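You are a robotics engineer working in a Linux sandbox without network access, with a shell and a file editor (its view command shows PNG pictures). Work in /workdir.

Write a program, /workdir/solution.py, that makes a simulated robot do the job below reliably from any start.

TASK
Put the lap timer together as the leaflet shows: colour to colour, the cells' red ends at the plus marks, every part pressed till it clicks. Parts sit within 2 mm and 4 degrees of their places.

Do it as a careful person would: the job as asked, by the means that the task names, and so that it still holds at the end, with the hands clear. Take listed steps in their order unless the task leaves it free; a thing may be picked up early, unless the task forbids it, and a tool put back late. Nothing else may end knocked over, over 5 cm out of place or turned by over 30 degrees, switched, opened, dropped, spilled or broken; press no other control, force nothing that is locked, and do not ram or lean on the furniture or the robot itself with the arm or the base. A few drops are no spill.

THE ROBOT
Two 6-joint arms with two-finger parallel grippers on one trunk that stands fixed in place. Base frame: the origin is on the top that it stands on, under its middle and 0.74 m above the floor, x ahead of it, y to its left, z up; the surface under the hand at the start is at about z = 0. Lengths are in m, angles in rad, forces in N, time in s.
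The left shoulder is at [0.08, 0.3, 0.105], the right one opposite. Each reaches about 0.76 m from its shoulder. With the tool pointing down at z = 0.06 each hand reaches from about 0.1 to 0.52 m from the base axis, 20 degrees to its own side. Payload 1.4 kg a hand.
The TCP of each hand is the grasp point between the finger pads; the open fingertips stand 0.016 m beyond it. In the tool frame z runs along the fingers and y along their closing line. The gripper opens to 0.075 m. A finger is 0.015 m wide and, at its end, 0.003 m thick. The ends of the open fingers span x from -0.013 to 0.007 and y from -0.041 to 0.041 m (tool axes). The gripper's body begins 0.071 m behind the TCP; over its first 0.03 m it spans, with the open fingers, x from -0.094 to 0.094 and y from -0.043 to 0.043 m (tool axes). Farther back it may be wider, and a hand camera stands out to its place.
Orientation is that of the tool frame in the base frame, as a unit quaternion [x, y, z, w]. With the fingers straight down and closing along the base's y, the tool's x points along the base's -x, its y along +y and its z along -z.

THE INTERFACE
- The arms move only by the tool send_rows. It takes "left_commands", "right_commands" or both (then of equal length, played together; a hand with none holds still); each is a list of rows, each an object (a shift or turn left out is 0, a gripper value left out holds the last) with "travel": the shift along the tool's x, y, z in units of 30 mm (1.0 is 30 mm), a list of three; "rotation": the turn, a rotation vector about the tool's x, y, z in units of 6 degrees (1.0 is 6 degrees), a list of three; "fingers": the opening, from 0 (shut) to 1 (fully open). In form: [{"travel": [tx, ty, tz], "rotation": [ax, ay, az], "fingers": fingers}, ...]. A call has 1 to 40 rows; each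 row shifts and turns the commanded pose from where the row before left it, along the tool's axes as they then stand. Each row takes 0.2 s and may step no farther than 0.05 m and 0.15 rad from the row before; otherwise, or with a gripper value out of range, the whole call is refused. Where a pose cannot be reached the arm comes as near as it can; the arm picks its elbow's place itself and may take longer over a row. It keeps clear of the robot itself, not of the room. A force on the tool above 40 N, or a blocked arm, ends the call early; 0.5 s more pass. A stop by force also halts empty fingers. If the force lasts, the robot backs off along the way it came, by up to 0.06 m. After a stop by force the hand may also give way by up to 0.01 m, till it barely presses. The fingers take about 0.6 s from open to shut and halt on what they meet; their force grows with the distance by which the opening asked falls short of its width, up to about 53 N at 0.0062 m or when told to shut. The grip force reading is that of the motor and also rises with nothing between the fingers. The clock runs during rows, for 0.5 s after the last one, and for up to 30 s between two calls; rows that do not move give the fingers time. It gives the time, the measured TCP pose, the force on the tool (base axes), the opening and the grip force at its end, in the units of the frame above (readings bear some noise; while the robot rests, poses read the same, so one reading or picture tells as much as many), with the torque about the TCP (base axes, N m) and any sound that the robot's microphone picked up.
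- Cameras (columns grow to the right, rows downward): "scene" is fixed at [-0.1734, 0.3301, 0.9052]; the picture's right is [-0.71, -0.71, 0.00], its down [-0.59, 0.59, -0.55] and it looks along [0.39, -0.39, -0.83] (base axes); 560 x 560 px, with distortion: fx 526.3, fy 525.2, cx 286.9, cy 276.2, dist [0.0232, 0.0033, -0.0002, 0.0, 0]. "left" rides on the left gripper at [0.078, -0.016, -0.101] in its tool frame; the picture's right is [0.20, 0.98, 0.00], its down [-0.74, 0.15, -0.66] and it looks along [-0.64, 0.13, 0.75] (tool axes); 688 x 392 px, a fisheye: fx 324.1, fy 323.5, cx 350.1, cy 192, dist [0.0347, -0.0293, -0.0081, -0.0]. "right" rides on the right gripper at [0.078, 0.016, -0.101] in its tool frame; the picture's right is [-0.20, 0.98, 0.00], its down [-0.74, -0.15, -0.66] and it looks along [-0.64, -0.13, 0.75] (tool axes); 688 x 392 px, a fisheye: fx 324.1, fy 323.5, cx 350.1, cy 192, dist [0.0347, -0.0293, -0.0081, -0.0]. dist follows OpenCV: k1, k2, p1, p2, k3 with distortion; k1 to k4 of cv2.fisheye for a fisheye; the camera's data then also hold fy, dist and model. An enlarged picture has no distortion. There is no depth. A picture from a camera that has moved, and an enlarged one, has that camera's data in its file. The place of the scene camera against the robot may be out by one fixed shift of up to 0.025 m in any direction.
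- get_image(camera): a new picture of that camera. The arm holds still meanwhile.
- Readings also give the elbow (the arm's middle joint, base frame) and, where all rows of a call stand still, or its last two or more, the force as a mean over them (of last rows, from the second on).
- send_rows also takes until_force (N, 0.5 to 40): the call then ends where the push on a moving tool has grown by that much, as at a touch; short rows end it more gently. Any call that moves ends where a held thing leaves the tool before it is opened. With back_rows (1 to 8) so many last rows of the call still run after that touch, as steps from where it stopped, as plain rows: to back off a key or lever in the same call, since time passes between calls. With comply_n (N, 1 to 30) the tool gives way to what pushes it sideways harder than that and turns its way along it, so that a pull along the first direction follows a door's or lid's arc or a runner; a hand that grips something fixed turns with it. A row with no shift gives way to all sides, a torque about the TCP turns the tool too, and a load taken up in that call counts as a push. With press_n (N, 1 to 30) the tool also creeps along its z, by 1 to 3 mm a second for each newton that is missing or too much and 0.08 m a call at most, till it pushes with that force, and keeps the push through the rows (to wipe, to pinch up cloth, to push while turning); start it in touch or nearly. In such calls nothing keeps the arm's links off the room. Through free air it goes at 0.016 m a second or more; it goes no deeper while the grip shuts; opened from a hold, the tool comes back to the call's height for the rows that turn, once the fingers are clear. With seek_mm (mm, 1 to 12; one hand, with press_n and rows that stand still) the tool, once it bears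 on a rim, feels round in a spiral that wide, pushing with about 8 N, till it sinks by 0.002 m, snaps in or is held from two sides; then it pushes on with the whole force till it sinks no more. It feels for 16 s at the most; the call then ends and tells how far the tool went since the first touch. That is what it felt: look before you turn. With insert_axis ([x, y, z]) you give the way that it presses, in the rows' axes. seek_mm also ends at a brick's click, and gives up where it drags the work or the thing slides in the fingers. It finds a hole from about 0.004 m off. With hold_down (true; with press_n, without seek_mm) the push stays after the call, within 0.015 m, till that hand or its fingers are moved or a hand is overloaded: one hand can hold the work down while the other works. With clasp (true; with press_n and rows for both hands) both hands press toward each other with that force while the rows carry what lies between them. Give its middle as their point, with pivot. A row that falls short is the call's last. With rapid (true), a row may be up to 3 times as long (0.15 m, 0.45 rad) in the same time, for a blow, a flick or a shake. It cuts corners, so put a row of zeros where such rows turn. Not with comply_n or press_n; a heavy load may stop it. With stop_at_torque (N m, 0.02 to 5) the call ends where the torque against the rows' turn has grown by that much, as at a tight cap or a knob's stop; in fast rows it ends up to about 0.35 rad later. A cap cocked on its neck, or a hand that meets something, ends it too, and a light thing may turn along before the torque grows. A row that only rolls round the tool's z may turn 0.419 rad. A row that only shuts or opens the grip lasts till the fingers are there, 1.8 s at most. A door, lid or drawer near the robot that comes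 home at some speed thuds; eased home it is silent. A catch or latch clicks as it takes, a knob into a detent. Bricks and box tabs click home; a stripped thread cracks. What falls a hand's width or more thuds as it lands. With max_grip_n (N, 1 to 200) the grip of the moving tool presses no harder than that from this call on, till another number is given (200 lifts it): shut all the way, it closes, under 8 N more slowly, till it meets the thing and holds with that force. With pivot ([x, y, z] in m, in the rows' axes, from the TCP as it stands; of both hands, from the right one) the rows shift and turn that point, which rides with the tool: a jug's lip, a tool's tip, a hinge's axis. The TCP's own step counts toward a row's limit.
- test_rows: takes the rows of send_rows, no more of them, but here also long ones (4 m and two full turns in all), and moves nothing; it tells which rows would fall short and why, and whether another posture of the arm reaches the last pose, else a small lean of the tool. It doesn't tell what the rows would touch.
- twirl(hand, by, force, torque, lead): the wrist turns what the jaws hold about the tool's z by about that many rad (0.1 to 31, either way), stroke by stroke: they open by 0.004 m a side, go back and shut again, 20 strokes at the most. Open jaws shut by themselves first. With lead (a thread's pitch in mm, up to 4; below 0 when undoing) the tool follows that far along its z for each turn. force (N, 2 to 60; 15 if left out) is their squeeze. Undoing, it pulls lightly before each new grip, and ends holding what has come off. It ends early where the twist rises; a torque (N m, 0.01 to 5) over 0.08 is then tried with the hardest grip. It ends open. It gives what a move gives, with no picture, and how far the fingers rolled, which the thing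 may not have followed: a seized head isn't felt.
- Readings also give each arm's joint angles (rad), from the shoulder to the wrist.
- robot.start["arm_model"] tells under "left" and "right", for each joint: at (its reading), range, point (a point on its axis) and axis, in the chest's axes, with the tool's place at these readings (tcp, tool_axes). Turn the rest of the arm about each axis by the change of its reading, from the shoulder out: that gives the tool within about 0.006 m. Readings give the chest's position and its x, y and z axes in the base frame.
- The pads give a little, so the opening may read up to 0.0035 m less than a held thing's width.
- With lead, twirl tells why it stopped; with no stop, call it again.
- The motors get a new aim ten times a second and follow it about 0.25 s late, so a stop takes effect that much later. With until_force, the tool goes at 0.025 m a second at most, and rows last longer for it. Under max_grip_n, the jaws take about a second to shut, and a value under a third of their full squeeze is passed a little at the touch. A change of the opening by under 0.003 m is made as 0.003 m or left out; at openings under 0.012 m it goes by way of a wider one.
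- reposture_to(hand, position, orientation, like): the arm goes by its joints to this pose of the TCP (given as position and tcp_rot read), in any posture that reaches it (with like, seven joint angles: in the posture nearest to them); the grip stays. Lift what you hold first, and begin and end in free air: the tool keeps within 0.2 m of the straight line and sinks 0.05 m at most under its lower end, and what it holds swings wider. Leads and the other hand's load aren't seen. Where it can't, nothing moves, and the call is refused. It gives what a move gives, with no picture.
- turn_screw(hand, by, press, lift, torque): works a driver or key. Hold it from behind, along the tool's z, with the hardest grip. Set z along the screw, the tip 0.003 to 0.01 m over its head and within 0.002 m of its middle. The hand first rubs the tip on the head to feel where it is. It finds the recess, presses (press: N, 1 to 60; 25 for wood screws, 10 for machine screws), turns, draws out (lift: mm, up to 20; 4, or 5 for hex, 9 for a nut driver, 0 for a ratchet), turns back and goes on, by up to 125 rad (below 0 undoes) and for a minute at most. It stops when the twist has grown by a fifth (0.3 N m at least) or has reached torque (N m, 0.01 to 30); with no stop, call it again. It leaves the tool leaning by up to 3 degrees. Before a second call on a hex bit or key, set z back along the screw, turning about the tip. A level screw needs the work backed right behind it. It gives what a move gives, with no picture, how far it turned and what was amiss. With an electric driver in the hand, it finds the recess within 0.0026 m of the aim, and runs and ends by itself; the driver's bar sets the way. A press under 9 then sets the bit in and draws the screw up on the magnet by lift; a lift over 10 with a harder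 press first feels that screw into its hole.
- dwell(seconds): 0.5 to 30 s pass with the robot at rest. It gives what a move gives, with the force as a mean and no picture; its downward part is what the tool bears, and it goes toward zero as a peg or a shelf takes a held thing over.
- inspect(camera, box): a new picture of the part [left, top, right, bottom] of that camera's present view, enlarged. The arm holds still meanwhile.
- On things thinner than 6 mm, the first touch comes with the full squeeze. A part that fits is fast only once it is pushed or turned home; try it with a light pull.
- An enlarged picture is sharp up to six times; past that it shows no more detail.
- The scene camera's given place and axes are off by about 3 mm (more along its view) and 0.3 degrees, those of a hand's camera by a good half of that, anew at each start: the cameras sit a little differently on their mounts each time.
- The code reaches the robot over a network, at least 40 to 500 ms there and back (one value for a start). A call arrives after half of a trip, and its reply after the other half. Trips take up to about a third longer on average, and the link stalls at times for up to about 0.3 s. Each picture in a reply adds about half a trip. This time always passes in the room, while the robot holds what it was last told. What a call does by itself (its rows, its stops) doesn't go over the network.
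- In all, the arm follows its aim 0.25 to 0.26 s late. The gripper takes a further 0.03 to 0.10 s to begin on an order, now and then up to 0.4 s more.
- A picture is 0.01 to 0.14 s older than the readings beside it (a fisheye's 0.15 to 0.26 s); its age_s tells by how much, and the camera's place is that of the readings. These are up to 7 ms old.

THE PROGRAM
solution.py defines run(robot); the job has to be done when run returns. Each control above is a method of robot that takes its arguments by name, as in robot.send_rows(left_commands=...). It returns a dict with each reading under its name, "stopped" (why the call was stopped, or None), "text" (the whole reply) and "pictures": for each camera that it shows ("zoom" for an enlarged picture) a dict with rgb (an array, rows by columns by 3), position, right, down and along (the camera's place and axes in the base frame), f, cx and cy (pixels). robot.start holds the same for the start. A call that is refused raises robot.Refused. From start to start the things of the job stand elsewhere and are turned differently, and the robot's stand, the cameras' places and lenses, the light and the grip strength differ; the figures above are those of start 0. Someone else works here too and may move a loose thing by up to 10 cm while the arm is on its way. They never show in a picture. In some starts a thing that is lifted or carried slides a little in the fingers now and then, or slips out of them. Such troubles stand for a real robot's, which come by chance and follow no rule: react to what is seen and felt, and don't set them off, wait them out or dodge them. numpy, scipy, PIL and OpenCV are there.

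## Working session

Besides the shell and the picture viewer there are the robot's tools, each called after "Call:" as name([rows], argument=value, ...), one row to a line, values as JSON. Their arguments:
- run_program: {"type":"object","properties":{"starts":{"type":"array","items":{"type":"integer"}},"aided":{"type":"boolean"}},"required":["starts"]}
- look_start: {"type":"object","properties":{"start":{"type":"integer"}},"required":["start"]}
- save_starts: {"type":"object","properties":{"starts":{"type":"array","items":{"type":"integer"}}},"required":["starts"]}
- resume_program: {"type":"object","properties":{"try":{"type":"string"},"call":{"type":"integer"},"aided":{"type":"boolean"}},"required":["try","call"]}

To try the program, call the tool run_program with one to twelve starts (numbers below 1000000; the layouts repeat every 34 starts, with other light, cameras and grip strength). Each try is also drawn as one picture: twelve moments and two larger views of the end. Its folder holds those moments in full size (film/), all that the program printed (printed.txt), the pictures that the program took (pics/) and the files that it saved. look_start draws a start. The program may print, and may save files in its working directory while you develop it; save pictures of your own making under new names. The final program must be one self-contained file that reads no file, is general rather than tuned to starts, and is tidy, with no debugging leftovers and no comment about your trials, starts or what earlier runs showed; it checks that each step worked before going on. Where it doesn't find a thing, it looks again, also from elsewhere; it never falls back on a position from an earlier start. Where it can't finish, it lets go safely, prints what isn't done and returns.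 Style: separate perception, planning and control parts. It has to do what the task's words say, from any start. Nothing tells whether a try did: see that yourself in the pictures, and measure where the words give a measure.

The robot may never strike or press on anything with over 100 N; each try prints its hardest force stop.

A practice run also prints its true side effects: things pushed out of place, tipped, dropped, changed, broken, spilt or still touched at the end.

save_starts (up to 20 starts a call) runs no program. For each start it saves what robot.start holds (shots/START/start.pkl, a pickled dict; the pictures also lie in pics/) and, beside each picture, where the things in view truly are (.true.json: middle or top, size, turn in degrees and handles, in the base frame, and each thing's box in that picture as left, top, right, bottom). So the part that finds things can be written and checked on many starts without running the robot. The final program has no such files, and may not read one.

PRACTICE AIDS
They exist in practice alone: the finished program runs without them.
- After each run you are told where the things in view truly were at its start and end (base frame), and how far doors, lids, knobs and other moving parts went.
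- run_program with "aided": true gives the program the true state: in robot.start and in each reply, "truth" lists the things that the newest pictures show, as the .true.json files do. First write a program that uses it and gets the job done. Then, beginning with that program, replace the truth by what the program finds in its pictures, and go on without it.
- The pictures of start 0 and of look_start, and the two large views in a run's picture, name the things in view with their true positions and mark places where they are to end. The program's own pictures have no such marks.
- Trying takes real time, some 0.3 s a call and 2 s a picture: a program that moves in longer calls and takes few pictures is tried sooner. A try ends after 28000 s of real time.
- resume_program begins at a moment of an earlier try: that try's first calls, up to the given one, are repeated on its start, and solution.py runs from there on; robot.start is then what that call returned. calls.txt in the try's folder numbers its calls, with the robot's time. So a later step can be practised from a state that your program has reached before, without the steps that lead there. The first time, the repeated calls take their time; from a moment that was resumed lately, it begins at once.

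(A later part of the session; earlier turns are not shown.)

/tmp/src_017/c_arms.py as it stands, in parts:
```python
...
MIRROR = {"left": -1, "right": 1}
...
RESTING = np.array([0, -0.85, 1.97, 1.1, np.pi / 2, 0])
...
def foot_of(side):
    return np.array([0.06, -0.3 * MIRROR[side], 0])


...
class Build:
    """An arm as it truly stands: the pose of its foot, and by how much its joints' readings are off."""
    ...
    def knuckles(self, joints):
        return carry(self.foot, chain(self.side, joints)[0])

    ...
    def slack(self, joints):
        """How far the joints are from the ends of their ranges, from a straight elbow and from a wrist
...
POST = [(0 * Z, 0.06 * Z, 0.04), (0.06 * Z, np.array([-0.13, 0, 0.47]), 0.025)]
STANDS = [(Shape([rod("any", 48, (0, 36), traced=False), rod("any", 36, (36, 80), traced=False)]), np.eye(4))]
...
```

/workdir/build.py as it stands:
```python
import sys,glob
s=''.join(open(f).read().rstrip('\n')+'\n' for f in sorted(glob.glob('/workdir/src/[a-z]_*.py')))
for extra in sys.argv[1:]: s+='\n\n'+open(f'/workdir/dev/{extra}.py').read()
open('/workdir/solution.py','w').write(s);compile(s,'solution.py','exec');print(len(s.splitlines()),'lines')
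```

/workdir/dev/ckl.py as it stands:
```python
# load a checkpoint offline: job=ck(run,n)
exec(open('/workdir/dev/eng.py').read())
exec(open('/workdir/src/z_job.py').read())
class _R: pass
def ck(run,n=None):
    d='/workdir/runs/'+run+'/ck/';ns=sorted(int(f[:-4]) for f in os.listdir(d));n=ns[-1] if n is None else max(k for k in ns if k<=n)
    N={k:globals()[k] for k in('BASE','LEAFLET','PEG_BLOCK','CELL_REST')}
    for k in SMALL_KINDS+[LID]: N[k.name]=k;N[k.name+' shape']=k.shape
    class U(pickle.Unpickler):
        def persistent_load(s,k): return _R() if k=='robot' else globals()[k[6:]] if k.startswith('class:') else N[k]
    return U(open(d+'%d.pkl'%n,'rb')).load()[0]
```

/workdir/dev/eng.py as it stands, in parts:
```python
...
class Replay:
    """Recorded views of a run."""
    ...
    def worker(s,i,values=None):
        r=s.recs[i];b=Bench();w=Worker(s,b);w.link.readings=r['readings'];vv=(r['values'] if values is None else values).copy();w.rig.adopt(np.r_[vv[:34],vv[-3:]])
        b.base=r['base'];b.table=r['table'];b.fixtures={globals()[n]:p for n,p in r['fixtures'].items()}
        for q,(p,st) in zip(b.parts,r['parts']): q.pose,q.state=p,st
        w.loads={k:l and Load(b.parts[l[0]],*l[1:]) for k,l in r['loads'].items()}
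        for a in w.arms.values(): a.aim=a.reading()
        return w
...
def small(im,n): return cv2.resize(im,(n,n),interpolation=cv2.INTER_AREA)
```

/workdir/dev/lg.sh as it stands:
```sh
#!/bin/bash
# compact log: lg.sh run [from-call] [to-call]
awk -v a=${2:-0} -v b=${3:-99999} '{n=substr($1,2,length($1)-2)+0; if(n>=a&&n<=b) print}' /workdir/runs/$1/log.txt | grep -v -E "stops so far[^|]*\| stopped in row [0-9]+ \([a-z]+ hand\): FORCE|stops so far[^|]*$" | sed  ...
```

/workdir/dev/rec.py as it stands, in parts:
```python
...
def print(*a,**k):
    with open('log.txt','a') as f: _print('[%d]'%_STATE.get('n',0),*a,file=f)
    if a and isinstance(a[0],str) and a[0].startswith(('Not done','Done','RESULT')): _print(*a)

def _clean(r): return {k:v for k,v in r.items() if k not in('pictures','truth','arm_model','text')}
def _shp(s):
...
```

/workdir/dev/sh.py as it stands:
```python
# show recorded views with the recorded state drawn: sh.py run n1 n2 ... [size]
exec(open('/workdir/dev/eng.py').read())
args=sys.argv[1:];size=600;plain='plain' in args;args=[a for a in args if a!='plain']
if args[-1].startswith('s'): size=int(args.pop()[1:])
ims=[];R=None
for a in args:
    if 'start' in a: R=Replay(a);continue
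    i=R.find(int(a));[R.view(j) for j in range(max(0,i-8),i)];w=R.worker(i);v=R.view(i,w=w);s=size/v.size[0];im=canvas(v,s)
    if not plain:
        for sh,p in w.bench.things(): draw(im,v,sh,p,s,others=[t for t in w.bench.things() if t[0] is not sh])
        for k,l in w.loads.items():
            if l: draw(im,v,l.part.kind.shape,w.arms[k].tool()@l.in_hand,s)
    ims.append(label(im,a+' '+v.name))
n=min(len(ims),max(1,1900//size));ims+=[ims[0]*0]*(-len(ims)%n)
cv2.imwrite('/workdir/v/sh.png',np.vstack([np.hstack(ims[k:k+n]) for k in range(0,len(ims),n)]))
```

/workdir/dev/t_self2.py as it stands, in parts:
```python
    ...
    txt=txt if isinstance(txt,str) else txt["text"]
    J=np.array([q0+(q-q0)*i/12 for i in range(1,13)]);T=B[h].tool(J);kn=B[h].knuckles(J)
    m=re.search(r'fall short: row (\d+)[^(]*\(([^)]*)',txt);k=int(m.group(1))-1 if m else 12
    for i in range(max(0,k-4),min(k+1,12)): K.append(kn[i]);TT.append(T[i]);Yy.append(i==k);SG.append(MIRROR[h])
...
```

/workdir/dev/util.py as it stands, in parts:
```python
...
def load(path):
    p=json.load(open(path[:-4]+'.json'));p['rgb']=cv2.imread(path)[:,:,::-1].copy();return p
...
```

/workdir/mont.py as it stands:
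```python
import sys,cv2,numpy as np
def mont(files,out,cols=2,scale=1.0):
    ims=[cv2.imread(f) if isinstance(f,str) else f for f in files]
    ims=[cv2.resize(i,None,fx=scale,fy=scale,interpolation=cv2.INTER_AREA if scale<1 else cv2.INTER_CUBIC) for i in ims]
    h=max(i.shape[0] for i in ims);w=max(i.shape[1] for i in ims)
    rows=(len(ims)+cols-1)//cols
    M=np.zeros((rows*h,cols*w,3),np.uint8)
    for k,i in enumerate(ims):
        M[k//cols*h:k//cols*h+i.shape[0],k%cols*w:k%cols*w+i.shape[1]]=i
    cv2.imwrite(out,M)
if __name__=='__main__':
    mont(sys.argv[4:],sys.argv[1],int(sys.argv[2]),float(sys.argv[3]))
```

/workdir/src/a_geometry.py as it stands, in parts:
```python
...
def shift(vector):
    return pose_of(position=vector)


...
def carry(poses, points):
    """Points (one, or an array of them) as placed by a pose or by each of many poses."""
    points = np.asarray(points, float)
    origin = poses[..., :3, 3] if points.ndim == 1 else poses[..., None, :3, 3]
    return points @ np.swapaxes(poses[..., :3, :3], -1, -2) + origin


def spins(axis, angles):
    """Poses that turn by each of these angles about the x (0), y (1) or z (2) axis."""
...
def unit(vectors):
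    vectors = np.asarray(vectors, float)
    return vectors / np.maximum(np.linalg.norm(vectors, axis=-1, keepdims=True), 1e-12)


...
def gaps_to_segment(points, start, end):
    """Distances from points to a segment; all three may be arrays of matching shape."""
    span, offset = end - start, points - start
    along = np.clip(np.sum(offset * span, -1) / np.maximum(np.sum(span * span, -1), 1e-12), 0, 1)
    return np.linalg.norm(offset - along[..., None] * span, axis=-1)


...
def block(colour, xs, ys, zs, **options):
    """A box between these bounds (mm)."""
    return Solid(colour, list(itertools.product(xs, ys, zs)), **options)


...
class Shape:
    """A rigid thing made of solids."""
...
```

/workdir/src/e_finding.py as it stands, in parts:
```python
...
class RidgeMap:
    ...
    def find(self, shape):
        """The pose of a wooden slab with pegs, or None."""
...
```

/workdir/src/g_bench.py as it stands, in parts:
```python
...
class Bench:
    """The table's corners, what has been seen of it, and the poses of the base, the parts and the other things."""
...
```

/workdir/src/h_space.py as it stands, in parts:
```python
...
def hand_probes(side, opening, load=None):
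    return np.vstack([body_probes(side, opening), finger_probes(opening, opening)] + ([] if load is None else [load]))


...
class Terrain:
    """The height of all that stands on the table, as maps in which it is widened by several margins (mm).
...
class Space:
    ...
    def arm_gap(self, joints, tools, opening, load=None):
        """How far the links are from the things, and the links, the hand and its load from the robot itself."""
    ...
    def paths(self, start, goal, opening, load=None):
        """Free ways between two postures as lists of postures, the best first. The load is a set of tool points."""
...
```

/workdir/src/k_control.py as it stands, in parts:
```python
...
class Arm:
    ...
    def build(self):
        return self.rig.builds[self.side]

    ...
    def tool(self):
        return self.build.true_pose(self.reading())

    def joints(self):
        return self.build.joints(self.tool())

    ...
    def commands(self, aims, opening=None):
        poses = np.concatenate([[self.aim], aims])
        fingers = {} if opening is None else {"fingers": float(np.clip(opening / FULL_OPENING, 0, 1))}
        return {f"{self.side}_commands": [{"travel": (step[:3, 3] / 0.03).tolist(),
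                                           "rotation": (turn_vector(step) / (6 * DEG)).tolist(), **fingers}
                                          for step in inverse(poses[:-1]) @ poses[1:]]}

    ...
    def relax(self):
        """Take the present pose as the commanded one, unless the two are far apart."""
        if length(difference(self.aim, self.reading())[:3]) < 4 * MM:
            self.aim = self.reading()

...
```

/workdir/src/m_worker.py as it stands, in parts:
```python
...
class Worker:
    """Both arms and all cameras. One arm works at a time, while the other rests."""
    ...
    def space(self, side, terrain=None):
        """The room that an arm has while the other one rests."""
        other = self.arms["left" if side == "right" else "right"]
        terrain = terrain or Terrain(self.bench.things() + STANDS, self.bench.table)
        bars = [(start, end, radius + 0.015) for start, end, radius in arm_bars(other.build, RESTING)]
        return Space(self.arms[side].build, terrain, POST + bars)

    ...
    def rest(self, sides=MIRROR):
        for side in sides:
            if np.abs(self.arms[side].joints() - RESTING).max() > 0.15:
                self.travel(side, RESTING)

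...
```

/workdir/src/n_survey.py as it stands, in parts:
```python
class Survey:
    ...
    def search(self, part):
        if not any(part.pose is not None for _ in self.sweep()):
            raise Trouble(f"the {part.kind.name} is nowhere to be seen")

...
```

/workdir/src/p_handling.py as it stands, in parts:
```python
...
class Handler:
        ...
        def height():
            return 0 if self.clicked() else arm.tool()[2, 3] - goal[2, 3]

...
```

```bash
cd /workdir && cat > dev/s1.py <<'E'
exec(open('/workdir/dev/ckl.py').read())
for run,n in (('020_start0',277),('020_start0',406),('020_start32',442)):
    R=Replay(run);i=R.find(n);w=R.worker(i);a=w.arms['right'];j=a.joints();print(run,R.recs[i]['n'],'joints',j,'\n knuckles',a.build.knuckles(j).round(3).tolist(),'\ntool',a.tool()[:3].round(3).tolist())
    print(' foot',a.build.foot[:3,3],'left',w.arms['left'].build.foot[:3,3], 'offs',a.build.offsets)
print(json.dumps({k:v for k,v in R.start['arm_model'].items() if k=='right'},default=lambda x:np.round(x,3).tolist())[:1500])
E
python dev/s1.py; ls runs/020_start32/ runs/020_start32/film | head -40; cat dev/t_self2.py | head -40
```

```text
020_start0 277 joints [ 1.55   0.713  1.253  1.159  2.084 -1.588] 
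 knuckles [[0.054, -0.274, 0.105], [0.055, -0.101, 0.304], [0.061, 0.148, 0.265], [0.062, 0.149, 0.191]] 
tool [[0.866, -0.006, 0.5, 0.183], [-0.008, -1.0, 0.002, 0.149], [0.5, -0.006, -0.866, 0.069]]
 foot [ 0.055 -0.295  0.   ] left [0.061 0.305 0.   ] offs [-0.005  0.006 -0.003 -0.021  0.039  0.034]
020_start0 406 joints [-1.679 -0.458  2.388  1.218  1.565  1.075] 
 knuckles [[0.051, -0.314, 0.105], [0.061, -0.197, 0.342], [0.035, -0.446, 0.313], [0.036, -0.446, 0.239]] 
tool [[0.926, 0.378, 0.017, 0.079], [0.378, -0.926, 0.002, -0.429], [0.016, 0.004, -1.0, 0.073]]
 foot [ 0.055 -0.295  0.   ] left [0.061 0.305 0.   ] offs [-0.005  0.006 -0.003 -0.021  0.039  0.034]
020_start32 440 joints [ 1.276  0.287  1.871  0.46   1.065 -0.674] 
 knuckles [[0.062, -0.283, 0.107], [0.08, -0.21, 0.36], [0.15, 0.017, 0.274], [0.162, 0.052, 0.21]] 
tool [[0.379, -0.866, -0.326, 0.124], [-0.666, -0.5, 0.554, 0.114], [-0.643, 0.007, -0.766, 0.054]]
 foot [ 0.058 -0.303  0.002] left [ 0.064  0.301 -0.003] offs [ 0.002  0.005  0.013 -0.029 -0.005  0.007]
{"right": {"at": [0.00436, 0.43371, 0.0, 1.27235, 1.43606, 1.56731, 0.00593], "range": [[-2.58309, 3.01942], [-1.53589, 2.05949], [0.0, 0.0], [0.03491, 3.05433], [-1.53589, 1.53589], [0.03491, 3.10669], [-2.05949, 2.05949]], "point": [[0.06, -0.3, -0.0409], [0.08, -0.2999, 0.0], [0.08, -0.2999, 0.0], [0.1909, -0.2994, 0.2396], [0.4418, -0.2983, 0.266], [0.4812, -0.2981, 0.192], [0.4417, -0.2982, 0.1567]], "axis": [[0.0, 0.0, 1.0], [-0.0044, 1.0, 0.0], [0.0, 0.0, 0.0], [-0.0044, 1.0, 0.0], [-0.0044, 1.0, 0.0], [-1.0, -0.0044, 0.0005], [-0.0005, 0.0035, -1.0]], "slides": [false, false, false, false, false, false, false], "tcp": [0.3977, -0.2976, 0.0257], "tool_axes": [[-1.0, 0.0015, 0.0005], [0.0015, 1.0, 0.0035], [-0.0005, 0.0035, -1.0]]}}
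runs/020_start32/:
calls.txt
ck
film
film.png
log.txt
pics
printed.txt
solution.py
start.pkl
views.pkl

runs/020_start32/film:
00_0s.png
01_64s.png
02_117s.png
03_206s.png
04_326s.png
05_461s.png
06_707s.png
07_931s.png
08_1158s.png
09_1428s.png
10_1671s.png
11_2014s.png
from eng import *
import re
from scipy.optimize import minimize
D=pickle.load(open('/workdir/runs/010_start9/self.pkl','rb'))
B={s:Build(s,shift(foot_of(s)),np.zeros(6)) for s in MIRROR}
home=np.array([0,.436,1.26,1.44,1.57,0])
K=[];TT=[];Yy=[];SG=[]
for h,q0,q,txt in D:
    txt=txt if isinstance(txt,str) else txt["text"]
    J=np.array([q0+(q-q0)*i/12 for i in range(1,13)]);T=B[h].tool(J);kn=B[h].knuckles(J)
    m=re.search(r'fall short: row (\d+)[^(]*\(([^)]*)',txt);k=int(m.group(1))-1 if m else 12
    for i in range(max(0,k-4),min(k+1,12)): K.append(kn[i]);TT.append(T[i]);Yy.append(i==k);SG.append(MIRROR[h])
K=np.array(K);TT=np.array(TT);Yy=np.array(Yy);SG=np.array(SG)
balls=np.array([(0,30,5),(0,-30,5),(-15,35,-25),(-15,-35,-25),(89,16,-112),(45,0,-112),(-78,40,-72),(-78,-40,-72),(-5,40,-72),(-5,-40,-72),(-44,0,-110)])*MM
H=np.array([carry(T,balls*[1,s,1]) for T,s in zip(TT,SG)])
own=np.array([[.06,-.3*s,0] for s in SG])[:,None];oth=own*[1,-1,1]
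names=['col','upper','fore','post','foot','ocol','plate','oplate']
def box(P,c):
    d=np.maximum(np.abs(P-c)-[.037,.102,.004],0);return np.linalg.norm(d,axis=-1)
Dm=np.stack([gaps_to_segment(H,own,K[:,:1]),gaps_to_segment(H,K[:,:1],K[:,1:2]),gaps_to_segment(H,K[:,1:2],K[:,2:3]),gaps_to_segment(H,POST[0],POST[1]),gaps_to_segment(H,0*Z,.06*Z),gaps_to_segment(H,oth,oth+.105*Z),box(H,own),box(H,oth)],-1)*1e3
gi=[0,0,1,1,2,3,4,4,5,5,6]
p0=np.array([15,20,24,18,25,25,42, 45,40,35,25,40,45,0,0.])
def gap(p): return (Dm-p[:7][gi][None,:,None]-p[7:][None,None]).reshape(len(H),-1)
def loss(p):
    g=gap(p).min(1);z=np.where(Yy,g,-g)/4
    return np.sum(np.minimum(np.logaddexp(0,z),2+.1*z.clip(0)))+np.sum(((p-p0)/12)**2)/2
r=minimize(loss,p0,method='Powell');p=r.x;print(loss(p0),r.fun,p.round())
G=gap(p);g=G.min(1);w=G.argmin(1)
print(np.histogram(g[~Yy],[-99,-20,-10,-5,0,5,10,20,30])[0],np.histogram(g[Yy],[-99,-20,-10,-5,0,5,10,20,30,99])[0])
from collections import Counter
print(Counter((int(gi[i//8]),names[i%8]) for i in w[Yy]))
for i in np.flatnonzero(Yy&(g>5)): print(round(g[i]),gi[w[i]//8],names[w[i]%8],TT[i][:3,3],TT[i][:3,0],TT[i][:3,2],SG[i])
```

```bash
cd /workdir && sed -n '404,418p;440,456p' runs/020_start0/calls.txt | cut -c1-200; W=200 dev/lg.sh 020_start0 415 456 | grep -v "^\[[0-9]*\] *\(examine\|==\)" | head -30; python - <<'E'
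import cv2,numpy as np
a=cv2.imread('/workdir/runs/020_start0/film/11_'+[f for f in __import__('os').listdir('/workdir/runs/020_start0/film') if f.startswith('11_')][0][3:]);print(a.shape)
b=cv2.imread('/workdir/runs/020_start0/pics/000_scene.png');b=cv2.resize(b,None,fx=a.shape[0]/b.shape[0],fy=a.shape[0]/b.shape[0])
cv2.imwrite('/workdir/v/a.png',cv2.resize(np.hstack([a,b]),None,fx=1.4,fy=1.4))
E
```

```text
404 841.6 s test_rows
405 850.2 s send_rows
406 850.3 s inspect
407 854.1 s send_rows
408 855.3 s send_rows
409 856.5 s send_rows
410 857.5 s send_rows
411 858.5 s send_rows
412 859.3 s send_rows
413 861.7 s send_rows
414 862.3 s test_rows
415 863.9 s send_rows
416 864.0 s inspect
417 868.2 s send_rows
418 869.8 s send_rows
440 912.7 s test_rows
441 914.3 s send_rows
442 914.4 s inspect
443 917.5 s send_rows
444 918.4 s test_rows
445 919.9 s send_rows
446 920.0 s inspect
447 924.6 s send_rows
448 925.3 s test_rows
449 926.9 s send_rows
450 927.0 s inspect
451 930.5 s send_rows
452 931.2 s test_rows
453 932.8 s send_rows
454 932.8 s inspect
455 936.8 s send_rows
456 937.4 s test_rows
[416] take cell right cost 0.1 tool [0.077 -0.43 0.021] [-0.032 0. -0.999] w 0.018 0.032
[418] send_rows: stopped in row 4 (right hand): the force on the tool passed its limit at 46 N (the readings are from after the stop) (hand on the robot's body)
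[418] Trouble: the right arm was stopped: stopped in row 4 (right hand): the force on the tool passed its limit at 46 N (the readings are from after the stop) (hand on the robot's body)
[420] send_rows: stopped in row 5 (right hand): the arm was blocked (hand on the robot's body)
[420] Trouble: the right arm was stopped: stopped in row 5 (right hand): the arm was blocked (hand on the robot's body)
[423] take cell right cost 0.4 tool [0.085 -0.427 0.02] [0.133 0. -0.991] w 0.018 0.032
[428] sank False [-0.3 -0.3 19.4 0.1 0.1 -0.3] width 0.0315
[430] Trouble: the fingers did not get round the cell
[434] take cell right cost 0.3 tool [0.085 -0.427 0.021] [0.225 -0. -0.974] w 0.018 0.032
[435] Trouble: the right arm does not follow
[435] Trouble: the cell has been taken up again and again
[438] take cell right cost 0.4 tool [0.077 -0.431 0.02] [-0.027 0. -1.] w 0.018 0.032
[439] Trouble: the right arm does not follow
[442] take cell right cost 0.3 tool [0.077 -0.43 0.021] [-0.033 -0. -0.999] w 0.018 0.032
[443] Trouble: the right arm does not follow
[446] take cell right cost 0.3 tool [0.077 -0.43 0.02] [-0.03 0. -1.] w 0.018 0.032
[447] Trouble: the right arm does not follow
[450] take cell right cost 0.3 tool [0.077 -0.43 0.02] [-0.028 0. -1.] w 0.018 0.032
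[451] Trouble: the right arm does not follow
[454] take cell right cost 0.3 tool [0.077 -0.43 0.02] [-0.03 -0. -1.] w 0.018 0.032
[455] Trouble: the right arm does not follow
[455] Trouble: the cell has been taken up again and again
[455] RESULT gave up the cell has been taken up again and again
(400, 640, 3)
```

View /workdir/v/a.png

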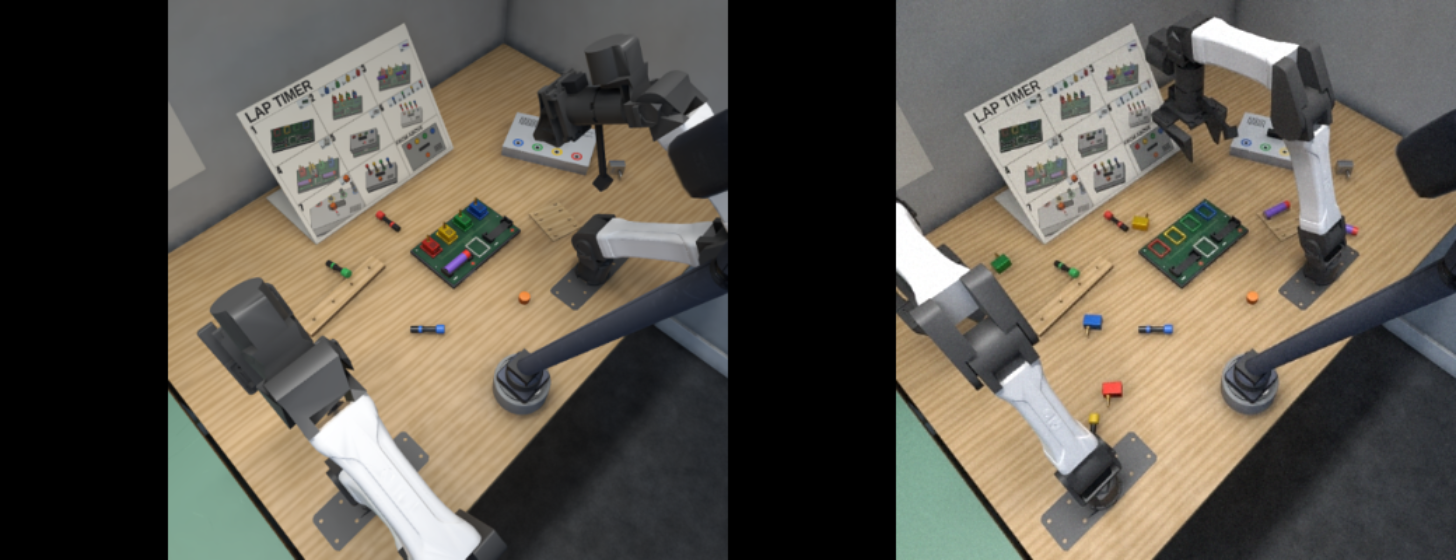

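```bash
cd /workdir && python dev/sh.py 020_start0 406 416 434 277 020_start32 447 450 s600
```

```text
(no output)
```

View /workdir/v/sh.png

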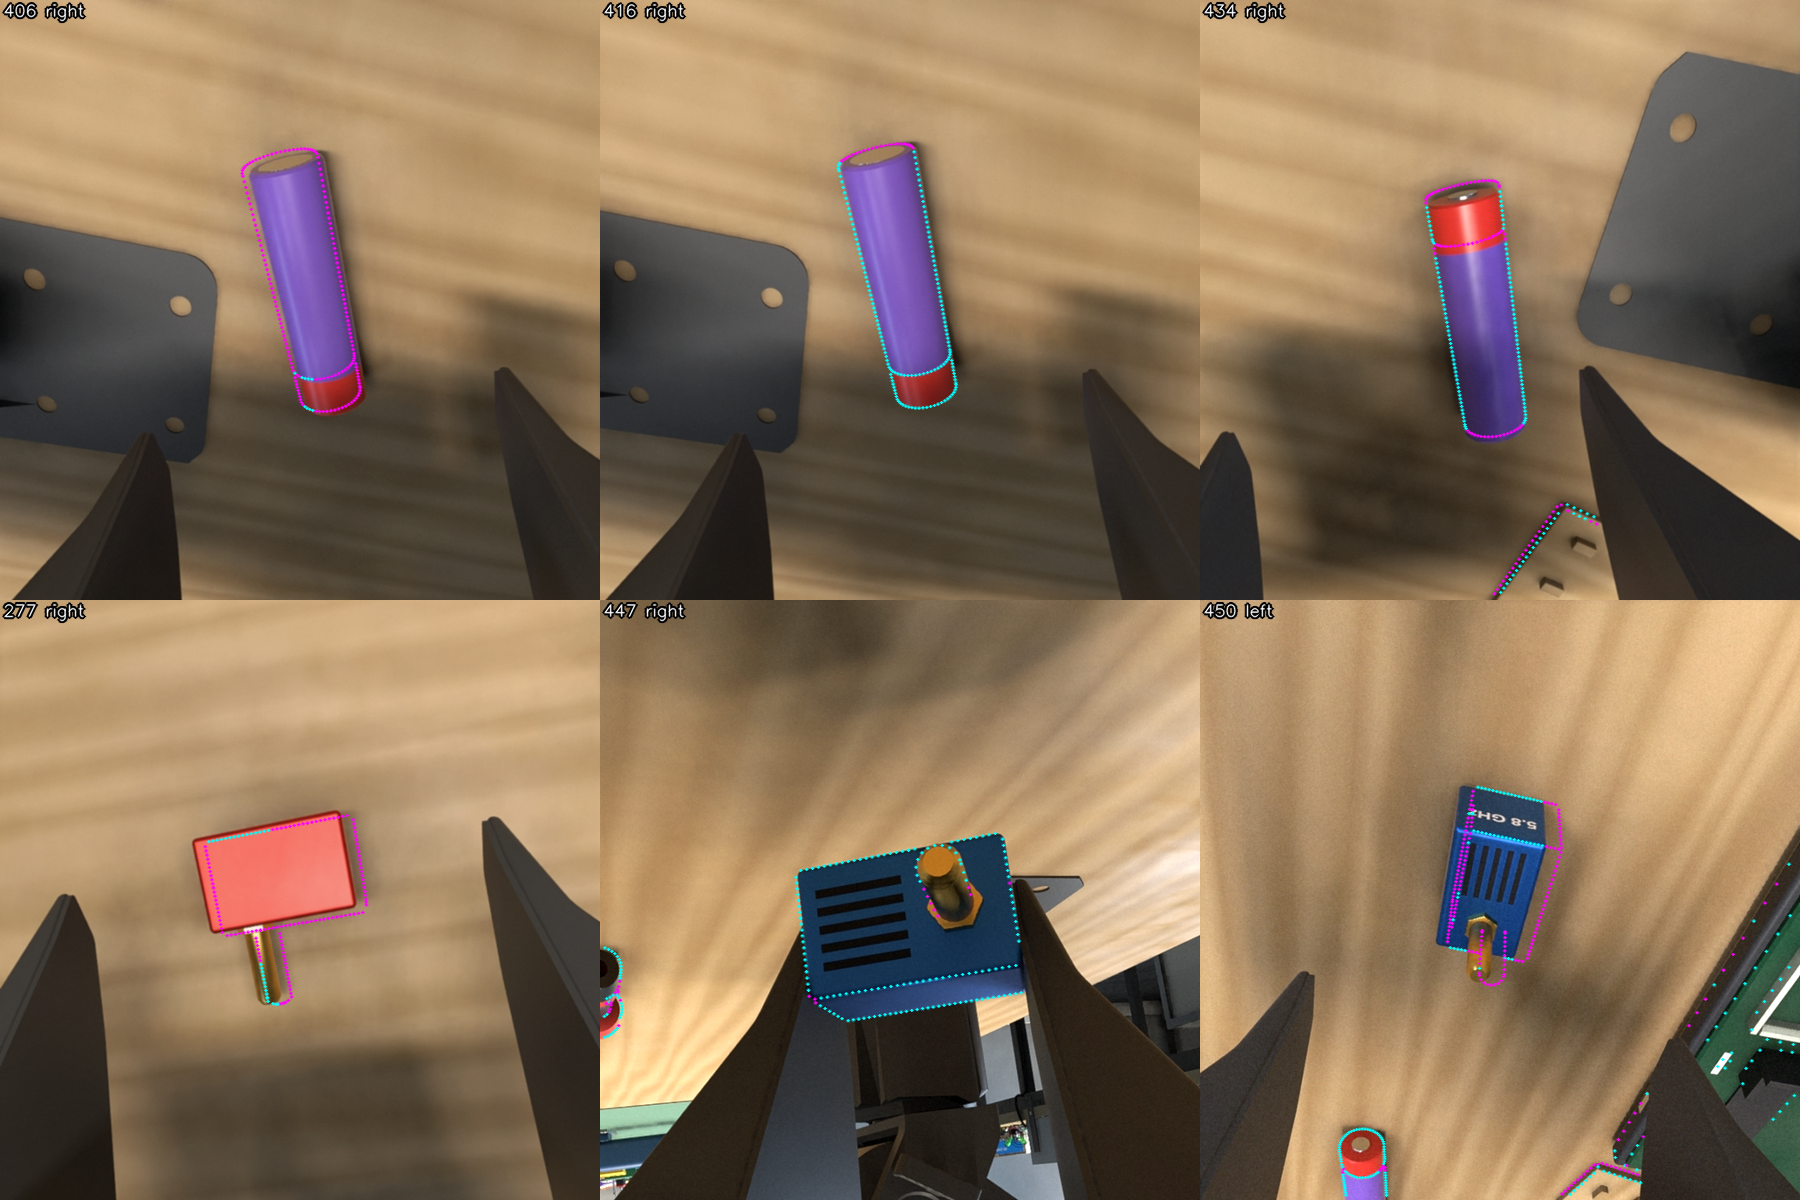

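```bash
cd /workdir && cat > dev/xs.py <<'E'
import pickle,re,time
def run(robot):
    import os
    seed=int(os.getcwd().split('start')[-1]);rng=np.random.default_rng(seed)
    b=Bench();b.table=np.array([[-.3,-.9],[.9,.9]]);w=Worker(robot,b);w.rest();D=[]
    ST=[STANDS[0]]+[(Shape([block("any",(-37,37),(-102,102),(0,65),traced=False)]),shift(foot_of(s))) for s in MIRROR]
    T=Terrain(ST,b.table);t0=time.process_time()
    while len(D)<330 and time.process_time()-t0<200:
        side=list(MIRROR)[rng.integers(2)];sp=w.space(side,T);arm=w.arms[side];op=[0,.03,.05,.075][rng.integers(4)]
        centre=[foot_of('left'),foot_of('right'),0*Z,foot_of(side)][rng.integers(4)];N=300
        high=rng.random()<.35
        pos=centre+np.c_[rng.uniform(-.1,.22,N),rng.uniform(-.24,.24,N),rng.uniform(.05,.3,N) if high else rng.uniform(.02,.11,N)]
        tools=spins(2,rng.uniform(0,6.3,N))@spins(1,rng.uniform(-.9,.9,N)*(rng.random(N)<.7))@spins(0,np.pi+rng.normal(0,.3 if high else .08,N));tools[:,:3,3]=pos
        J=sp.build.joints(tools);ok=sp.build.slack(J)>.08;tools,J=tools[ok],J[ok]
        if not len(J): continue
        def gap(J,tools): return np.minimum(sp.arm_gap(J,tools,op),T.gap(carry(tools,hand_probes(side,op)),8)-.005)
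        ok=gap(J,tools)>.004;tools,J=tools[ok],J[ok]
        for tool,j in list(zip(tools,J))[:25]:
            d=unit(np.r_[rng.normal(size=2),-abs(rng.normal())*(.5 if high else 1.5)])
            line=np.array([shift(d*.003*k)@tool for k in range(1,21)]);LJ=sp.build.joints(line)
            if sp.build.slack(LJ).min()<.02 or carry(line[-1],hand_probes(side,op))[:,2].min()<-.01: continue
            P=carry(line[12],hand_probes(side,op))
            if sp.arm_gap(LJ[12:13],line[12:13],op)[0]>0 and not ((P[:,2]<T.height(P,4))&(T.height(P,4)>.01)).any(): continue
            path=next(sp.paths(arm.joints(),j,op),None)
            if path is None: continue
            allj=np.vstack([path[np.linspace(0,len(path)-1,20).round().astype(int)],LJ]);arm.relax()
            try: r=robot.test_rows(**arm.commands(sp.build.tool(allj),op))
            except robot.Refused: continue
            D.append((side,op,allj,r['text']));break
    pickle.dump(D,open('self.pkl','wb'));print(len(D))
E
python build.py xs
```

```text
2454 lines
```

Call:
run_program(starts=[0,1,2])

```text
start 0: the program ran to its end; ended at 60 s after 334 calls; force stops 0; side effects: none; picture: runs/021_start0/film.png
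truly, at the start (base frame, m): red receiver middle [0.162, 0.184, 0.011], turned 129.0 degrees; yellow receiver middle [0.422, -0.129, 0.011], turned -66.0 degrees; green receiver middle [0.554, 0.158, 0.011], turned -6.0 degrees; blue receiver middle [0.295, 0.12, 0.011], turned 123.0 degrees; purple cell middle [0.093, -0.426, 0.009], turned -158.0 degrees; purple cell middle [0.228, -0.362, 0.013], turned -104.0 degrees; processor module middle [0.189, -0.567, 0.014], turned 135.0 degrees; grey timer lid middle [0.361, -0.532, 0.024], turned 25.0 degrees; red stub aerial middle [0.462, -0.088, 0.008], turned 90.0 degrees; yellow stub aerial middle [0.136, 0.253, 0.008], turned -143.0 degrees; green stub aerial middle [0.436, 0.071, 0.014], turned -43.0 degrees; blue stub aerial middle [0.204, 0.037, 0.008], turned 44.0 degrees; orange menu knob middle [0.117, -0.149, 0.008], turned 117.0 degrees; timer base middle [0.3, -0.17, 0.016], turned -90.0 degrees; peg block middle [0.384, 0.101, 0.011], turned -84.0 degrees; cell rest middle [0.203, -0.356, 0.004], turned -104.0 degrees
truly, at the end (base frame, m): red receiver middle [0.162, 0.184, 0.011], turned 129.0 degrees; yellow receiver middle [0.422, -0.129, 0.011], turned -66.0 degrees; green receiver middle [0.554, 0.158, 0.011], turned -6.0 degrees; blue receiver middle [0.295, 0.12, 0.011], turned 123.0 degrees; purple cell middle [0.228, -0.362, 0.013], turned -104.0 degrees; processor module middle [0.189, -0.567, 0.014], turned 135.0 degrees; grey timer lid middle [0.361, -0.532, 0.024], turned 25.0 degrees; red stub aerial middle [0.462, -0.088, 0.008], turned 90.0 degrees; green stub aerial middle [0.436, 0.071, 0.014], turned -43.0 degrees; blue stub aerial middle [0.204, 0.037, 0.008], turned 44.0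 degrees; orange menu knob middle [0.117, -0.149, 0.008], turned 117.0 degrees; cell rest middle [0.203, -0.356, 0.004], turned -104.0 degrees; timer base middle [0.3, -0.17, 0.016], turned -90.0 degrees; peg block middle [0.384, 0.101, 0.011], turned -84.0 degrees; leaflet middle [0.622, -0.149, 0.133], turned -90.0 degrees
330

start 1: the program ran to its end; ended at 72 s after 334 calls; force stops 0; side effects: none; picture: runs/021_start1/film.png
truly, at the start (base frame, m): red receiver middle [0.431, 0.301, 0.011], turned -2.0 degrees; yellow receiver middle [0.139, 0.11, 0.011], turned -30.0 degrees; green receiver middle [0.424, 0.411, 0.011], turned -63.0 degrees; blue receiver middle [0.374, 0.328, 0.011], turned 152.0 degrees; purple cell middle [0.022, -0.135, 0.009], turned -74.0 degrees; purple cell middle [0.254, -0.213, 0.009], turned -110.0 degrees; processor module middle [0.157, -0.241, 0.014], turned -2.0 degrees; grey timer lid middle [0.422, -0.24, 0.024], turned 147.0 degrees; red stub aerial middle [0.279, 0.398, 0.008], turned 120.0 degrees; yellow stub aerial middle [0.264, 0.278, 0.008], turned -174.0 degrees; green stub aerial middle [0.326, 0.277, 0.02], turned -88.0 degrees; blue stub aerial middle [0.428, 0.236, 0.008], turned 91.0 degrees; orange menu knob middle [0.26, -0.353, 0.008], turned -137.0 degrees; peg block middle [0.33, 0.335, 0.011], turned -90.0 degrees; leaflet middle [0.559, 0.12, 0.133], turned -90.0 degrees; timer base middle [0.25, 0.08, 0.016], turned -90.0 degrees
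truly, at the end (base frame, m): red receiver middle [0.431, 0.301, 0.011], turned -2.0 degrees; yellow receiver middle [0.139, 0.11, 0.011], turned -30.0 degrees; green receiver middle [0.424, 0.411, 0.011], turned -63.0 degrees; blue receiver middle [0.374, 0.328, 0.011], turned 152.0 degrees; purple cell middle [0.022, -0.135, 0.009], turned -74.0 degrees; purple cell middle [0.254, -0.213, 0.009], turned -110.0 degrees; processor module middle [0.157, -0.241, 0.014], turned -2.0 degrees; grey timer lid middle [0.422, -0.24, 0.024], turned 147.0 degrees; red stub aerial middle [0.279, 0.398, 0.008], turned 120.0 degrees; yellow stub aerial middle [0.264, 0.278, 0.008], turned -174.0 degrees; green stub aerial middle [0.326, 0.277, 0.02], turned -88.0 degrees; blue stub aerial middle [0.428, 0.236, 0.008], turned 91.0 degrees; orange menu knob middle [0.26, -0.353, 0.008], turned -137.0 degrees; peg block middle [0.33, 0.335, 0.011], turned -90.0 degrees; cell rest middle [0.207, -0.11, 0.004], turned -90.0 degrees; timer base middle [0.25, 0.08, 0.016], turned -90.0 degrees
330

start 2: the program ran to its end; ended at 130 s after 334 calls; force stops 0; side effects: none; picture: runs/021_start2/film.png
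truly, at the start (base frame, m): red receiver middle [0.401, 0.428, 0.011], turned -119.0 degrees; yellow receiver middle [0.498, 0.376, 0.011], turned 18.0 degrees; green receiver middle [0.473, 0.271, 0.011], turned 121.0 degrees; blue receiver middle [0.234, 0.266, 0.011], turned -172.0 degrees; purple cell middle [0.167, -0.088, 0.013], turned -88.0 degrees; processor module middle [0.233, -0.272, 0.014], turned 122.0 degrees; grey timer lid middle [0.427, -0.233, 0.024], turned -92.0 degrees; red stub aerial middle [0.341, 0.18, 0.014], turned -85.0 degrees; green stub aerial middle [0.317, 0.473, 0.008], turned 92.0 degrees; blue stub aerial middle [0.438, 0.06, 0.008], turned -102.0 degrees; orange menu knob middle [0.318, -0.363, 0.008], turned -16.0 degrees; peg block middle [0.376, 0.281, 0.011], turned -87.0 degrees; timer base middle [0.3, 0.03, 0.016], turned -90.0 degrees; leaflet middle [0.609, 0.07, 0.133], turned -90.0 degrees; cell rest middle [0.142, -0.089, 0.004], turned -88.0 degrees
truly, at the end (base frame, m): red receiver middle [0.401, 0.428, 0.011], turned -119.0 degrees; yellow receiver middle [0.498, 0.376, 0.011], turned 18.0 degrees; green receiver middle [0.473, 0.271, 0.011], turned 121.0 degrees; blue receiver middle [0.234, 0.266, 0.011], turned -172.0 degrees; purple cell middle [0.167, -0.088, 0.013], turned -88.0 degrees; processor module middle [0.233, -0.272, 0.014], turned 122.0 degrees; grey timer lid middle [0.427, -0.233, 0.024], turned -92.0 degrees; red stub aerial middle [0.341, 0.18, 0.014], turned -85.0 degrees; green stub aerial middle [0.317, 0.473, 0.008], turned 92.0 degrees; blue stub aerial middle [0.438, 0.06, 0.008], turned -102.0 degrees; orange menu knob middle [0.318, -0.363, 0.008], turned -16.0 degrees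; peg block middle [0.376, 0.281, 0.011], turned -87.0 degrees; cell rest middle [0.142, -0.089, 0.004], turned -88.0 degrees; timer base middle [0.3, 0.03, 0.016], turned -90.0 degrees
330
```

```bash
cd /workdir && cat > dev/s2.py <<'E'
exec(open('/workdir/dev/eng.py').read())
import re
from collections import Counter
B={s:Build(s,shift(foot_of(s)),np.zeros(6)) for s in MIRROR}
D=sum((pickle.load(open(f,'rb')) for f in sorted(glob.glob('/workdir/runs/021_*/self.pkl'))),[])
S=[]
for side,op,J,txt in D:
    m=re.search(r'fall short: row (\d+)[^(]*\(row \d+: ([^;]*); short by ([\d.]+)',txt)
    S.append((side,op,J,int(m.group(1))-1 if m else None,m and m.group(2),m and float(m.group(3))))
if __name__=='__main__':
    print(Counter((s[4],s[3] is not None and s[3]<20) for s in S));print(Counter(s[5] for s in S if s[3] and s[3]>20))
    def sdbox(P,c,h):
        q=np.abs(P-c)-h;return np.linalg.norm(np.maximum(q,0),axis=-1)+np.minimum(q.max(-1),0)
    # lowest finger tips when the fingers alone are over a foot
    rows=[]
    for side,op,J,k,why,sh in S:
        if k is None or k<21: continue
        T=B[side].tool(J[k]);P=carry(T,hand_probes(side,op))
        ds=[sdbox(P,foot_of(s)+.0325*Z,np.array([.037,.102,.0325])) for s in MIRROR];d=np.minimum(*ds);i=d.argmin()
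        rows.append((d[i]*1e3,*(hand_probes(side,op)[i]*1e3),*(P[i]-foot_of('left' if P[i,1]>0 else 'right'))*1e3))
    rows=np.array(rows);print(np.histogram(rows[:,0],[-99,-20,-10,-5,0,3,6,9,12,15,20,30,50,200]))
    r=rows[rows[:,0]<15]
    for name,sel in (('top',(r[:,6]>60)&(abs(r[:,4])<33)&(abs(r[:,5])<98)),('x',(r[:,6]<60)&(abs(r[:,5])<98)),('y',(r[:,6]<60)&(abs(r[:,4])<33))):
        for hn,hs in (('tip',r[:,3]>0),('finger',(r[:,3]<=0)&(r[:,3]>-50)),('body',(r[:,3]<=-50)&(r[:,1]<20)),('cam',(r[:,3]<=-50)&(r[:,1]>=20))):
            q=r[sel&hs,0]
            if len(q): print(name,hn,len(q),np.percentile(q,[0,10,50,90,100]).round(1))
E
python dev/s2.py
```

```text
Counter({("the arm would meet the robot's body", False): 702, ("the arm would meet the robot's body", True): 165, (None, False): 69, ('the arm would meet the other arm', False): 44, ('the arm would meet the other arm', True): 10})
Counter({0.003: 442, 0.004: 142, 0.005: 99, 0.006: 48, 0.007: 2})
(array([  0,   4,  26,  62,  46,  34,  31,  25,  19,  36,  57, 107, 280]), array([-99, -20, -10,  -5,   0,   3,   6,   9,  12,  15,  20,  30,  50, 200]))
top tip 15 [-4.5 -4.4 -1.1  8.2 14.4]
top finger 5 [-4.5 -4.3 -0.7  4.9  8.6]
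top body 6 [-4.6 -3.3 -0.9  1.5  2.5]
top cam 3 [3.4 3.6 4.1 8.7 9.9]
x tip 31 [-11.4 -10.1  -6.5   6.2  14.3]
x finger 7 [-8.4 -7.3 -5.3  2.2  8.7]
x body 7 [-9.6 -9.2 -7.4 -6.2 -5.6]
x cam 2 [-7.1 -5.9 -1.1  3.6  4.8]
y tip 35 [-11.4  -9.5  -5.3   4.2  11.4]
y finger 18 [-8.4 -6.3 -1.5  6.   8. ]
y body 11 [-9.6 -8.9 -6.7  6.1  9.8]
y cam 2 [-7.1 -6.3 -3.   0.3  1.1]
```

```bash
cd /workdir && cat > dev/s3.py <<'E'
__name__='x';exec(open('/workdir/dev/s2.py').read())
def sdbox(P,c,h):
    q=np.abs(P-c)-h;return np.linalg.norm(np.maximum(q,0),axis=-1)+np.minimum(q.max(-1),0)
def sdcyl(P,c,r,top):
    q=np.stack([np.linalg.norm(P[...,:2]-c[:2],axis=-1)-r,P[...,2]-top],-1);return np.linalg.norm(np.maximum(q,0),axis=-1)+np.minimum(q.max(-1),0)
def feats(side,op,j):
    b=B[side];T=b.tool(j);H=hand_probes(side,op);P=carry(T,H);K=b.knuckles(j);o='left' if side=='right' else 'right';KO=B[o].knuckles(RESTING)
    L=np.vstack([np.linspace(K[0],K[1],8),np.linspace(K[1],K[2],8),np.linspace(K[2],K[3],3)])
    F={'box':np.minimum(*[sdbox(P,foot_of(s)+.0325*Z,np.array([.037,.102,.0325])) for s in MIRROR]),
      'pbase':sdcyl(P,0*Z,.048,.08),'post':gaps_to_segment(P,*POST[1][:2])-.025,
      'col':sdcyl(P,foot_of(side),.04,.105),'sh':np.linalg.norm(P-K[0],axis=1)-.04,'upper':gaps_to_segment(P,K[0],K[1])-.034,'fore':np.where(H[:,2]>-.14,gaps_to_segment(P,K[1],K[2])-.035,1),
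      'osh':np.linalg.norm(P-KO[0],axis=1)-.04,'oarm':np.minimum(gaps_to_segment(P,KO[0],KO[1]),gaps_to_segment(P,KO[1],KO[2]))-.04}
    out={k:(v.min()*1e3,H[v.argmin()]*1e3,P[v.argmin()]*1e3) for k,v in F.items()}
    v=gaps_to_segment(L,*POST[1][:2])-.025-.04;out['Lpost']=(v.min()*1e3,v.argmin()*np.ones(3),L[v.argmin()]*1e3)
    return out
R=[]
for side,op,J,k,why,sh in S:
    if k is None: continue
    f=feats(side,op,J[k]);n=min(f,key=lambda n:f[n][0]);R.append((n,f[n],k,why,side,op,J[k],sh))
for n in sorted({r[0] for r in R}):
    for path in(0,1):
        q=[r[1][0] for r in R if r[0]==n and (r[2]<21)==path]
        if q: print(n,'path' if path else 'line',len(q),np.percentile(q,[0,10,30,50,70,90,100]).round(0))
pickle.dump(R,open('/tmp/R.pkl','wb'))
im=np.full((1000,1800,3),255,np.uint8)
for n,f,k,why,side,op,j,sh in R:
    if f[0]>14:
        T=B[side].tool(j);P=carry(T,hand_probes(side,op))*1e3;P[:,1]*=MIRROR[side]
        low=P[P[:,2].argmin()];c=(0,0,255) if 'body' in why else (255,0,0)
        for p in (low,):
            cv2.circle(im,(int(900-p[1]*1.6),int(450-p[0]*1.6)),3,c,-1);cv2.circle(im,(int(900-p[1]*1.6),int(990-p[2]*1.3)),3,c,-1)
for y in(-300,300): cv2.rectangle(im,(int(900-(y-102)*1.6),int(450-23*1.6)),(int(900-(y+102)*1.6),int(450-97*1.6)),(0,0,0))
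cv2.circle(im,(900,450),77,(0,0,0));cv2.imwrite('/workdir/v/a.png',small(im,1000) if 0 else cv2.resize(im,None,fx=.7,fy=.7,interpolation=cv2.INTER_AREA))
E
python dev/s3.py
```

```text
Lpost line 21 [-21. -20. -19. -10.  -7.  -0.  21.]
Lpost path 4 [13. 14. 17. 22. 27. 33. 35.]
box line 216 [-11.  -6.  -1.   1.   6.  12.  28.]
box path 29 [10. 12. 16. 19. 23. 29. 67.]
fore path 1 [95. 95. 95. 95. 95. 95. 95.]
oarm line 20 [-9. -2.  8. 12. 19. 33. 43.]
oarm path 1 [44. 44. 44. 44. 44. 44. 44.]
osh line 8 [ 2.  3.  7.  9. 18. 61. 78.]
osh path 3 [59. 62. 67. 73. 77. 81. 83.]
pbase line 106 [-24. -14.  -8.  -3.   2.   7.  22.]
pbase path 28 [-1.  4.  5. 11. 15. 22. 27.]
post line 146 [-22. -16.  -9.  -6.  -3.   7.  21.]
post path 73 [-2.  4.  7. 10. 15. 26. 32.]
sh line 128 [-13.  -9.  -2.   2.   5.  14.  32.]
sh path 37 [ 7. 12. 18. 20. 22. 24. 33.]
upper line 88 [-17. -13.  -9.  -5.  -1.   3.  12.]
upper path 12 [ 1.  7.  8.  9. 13. 21. 21.]
```

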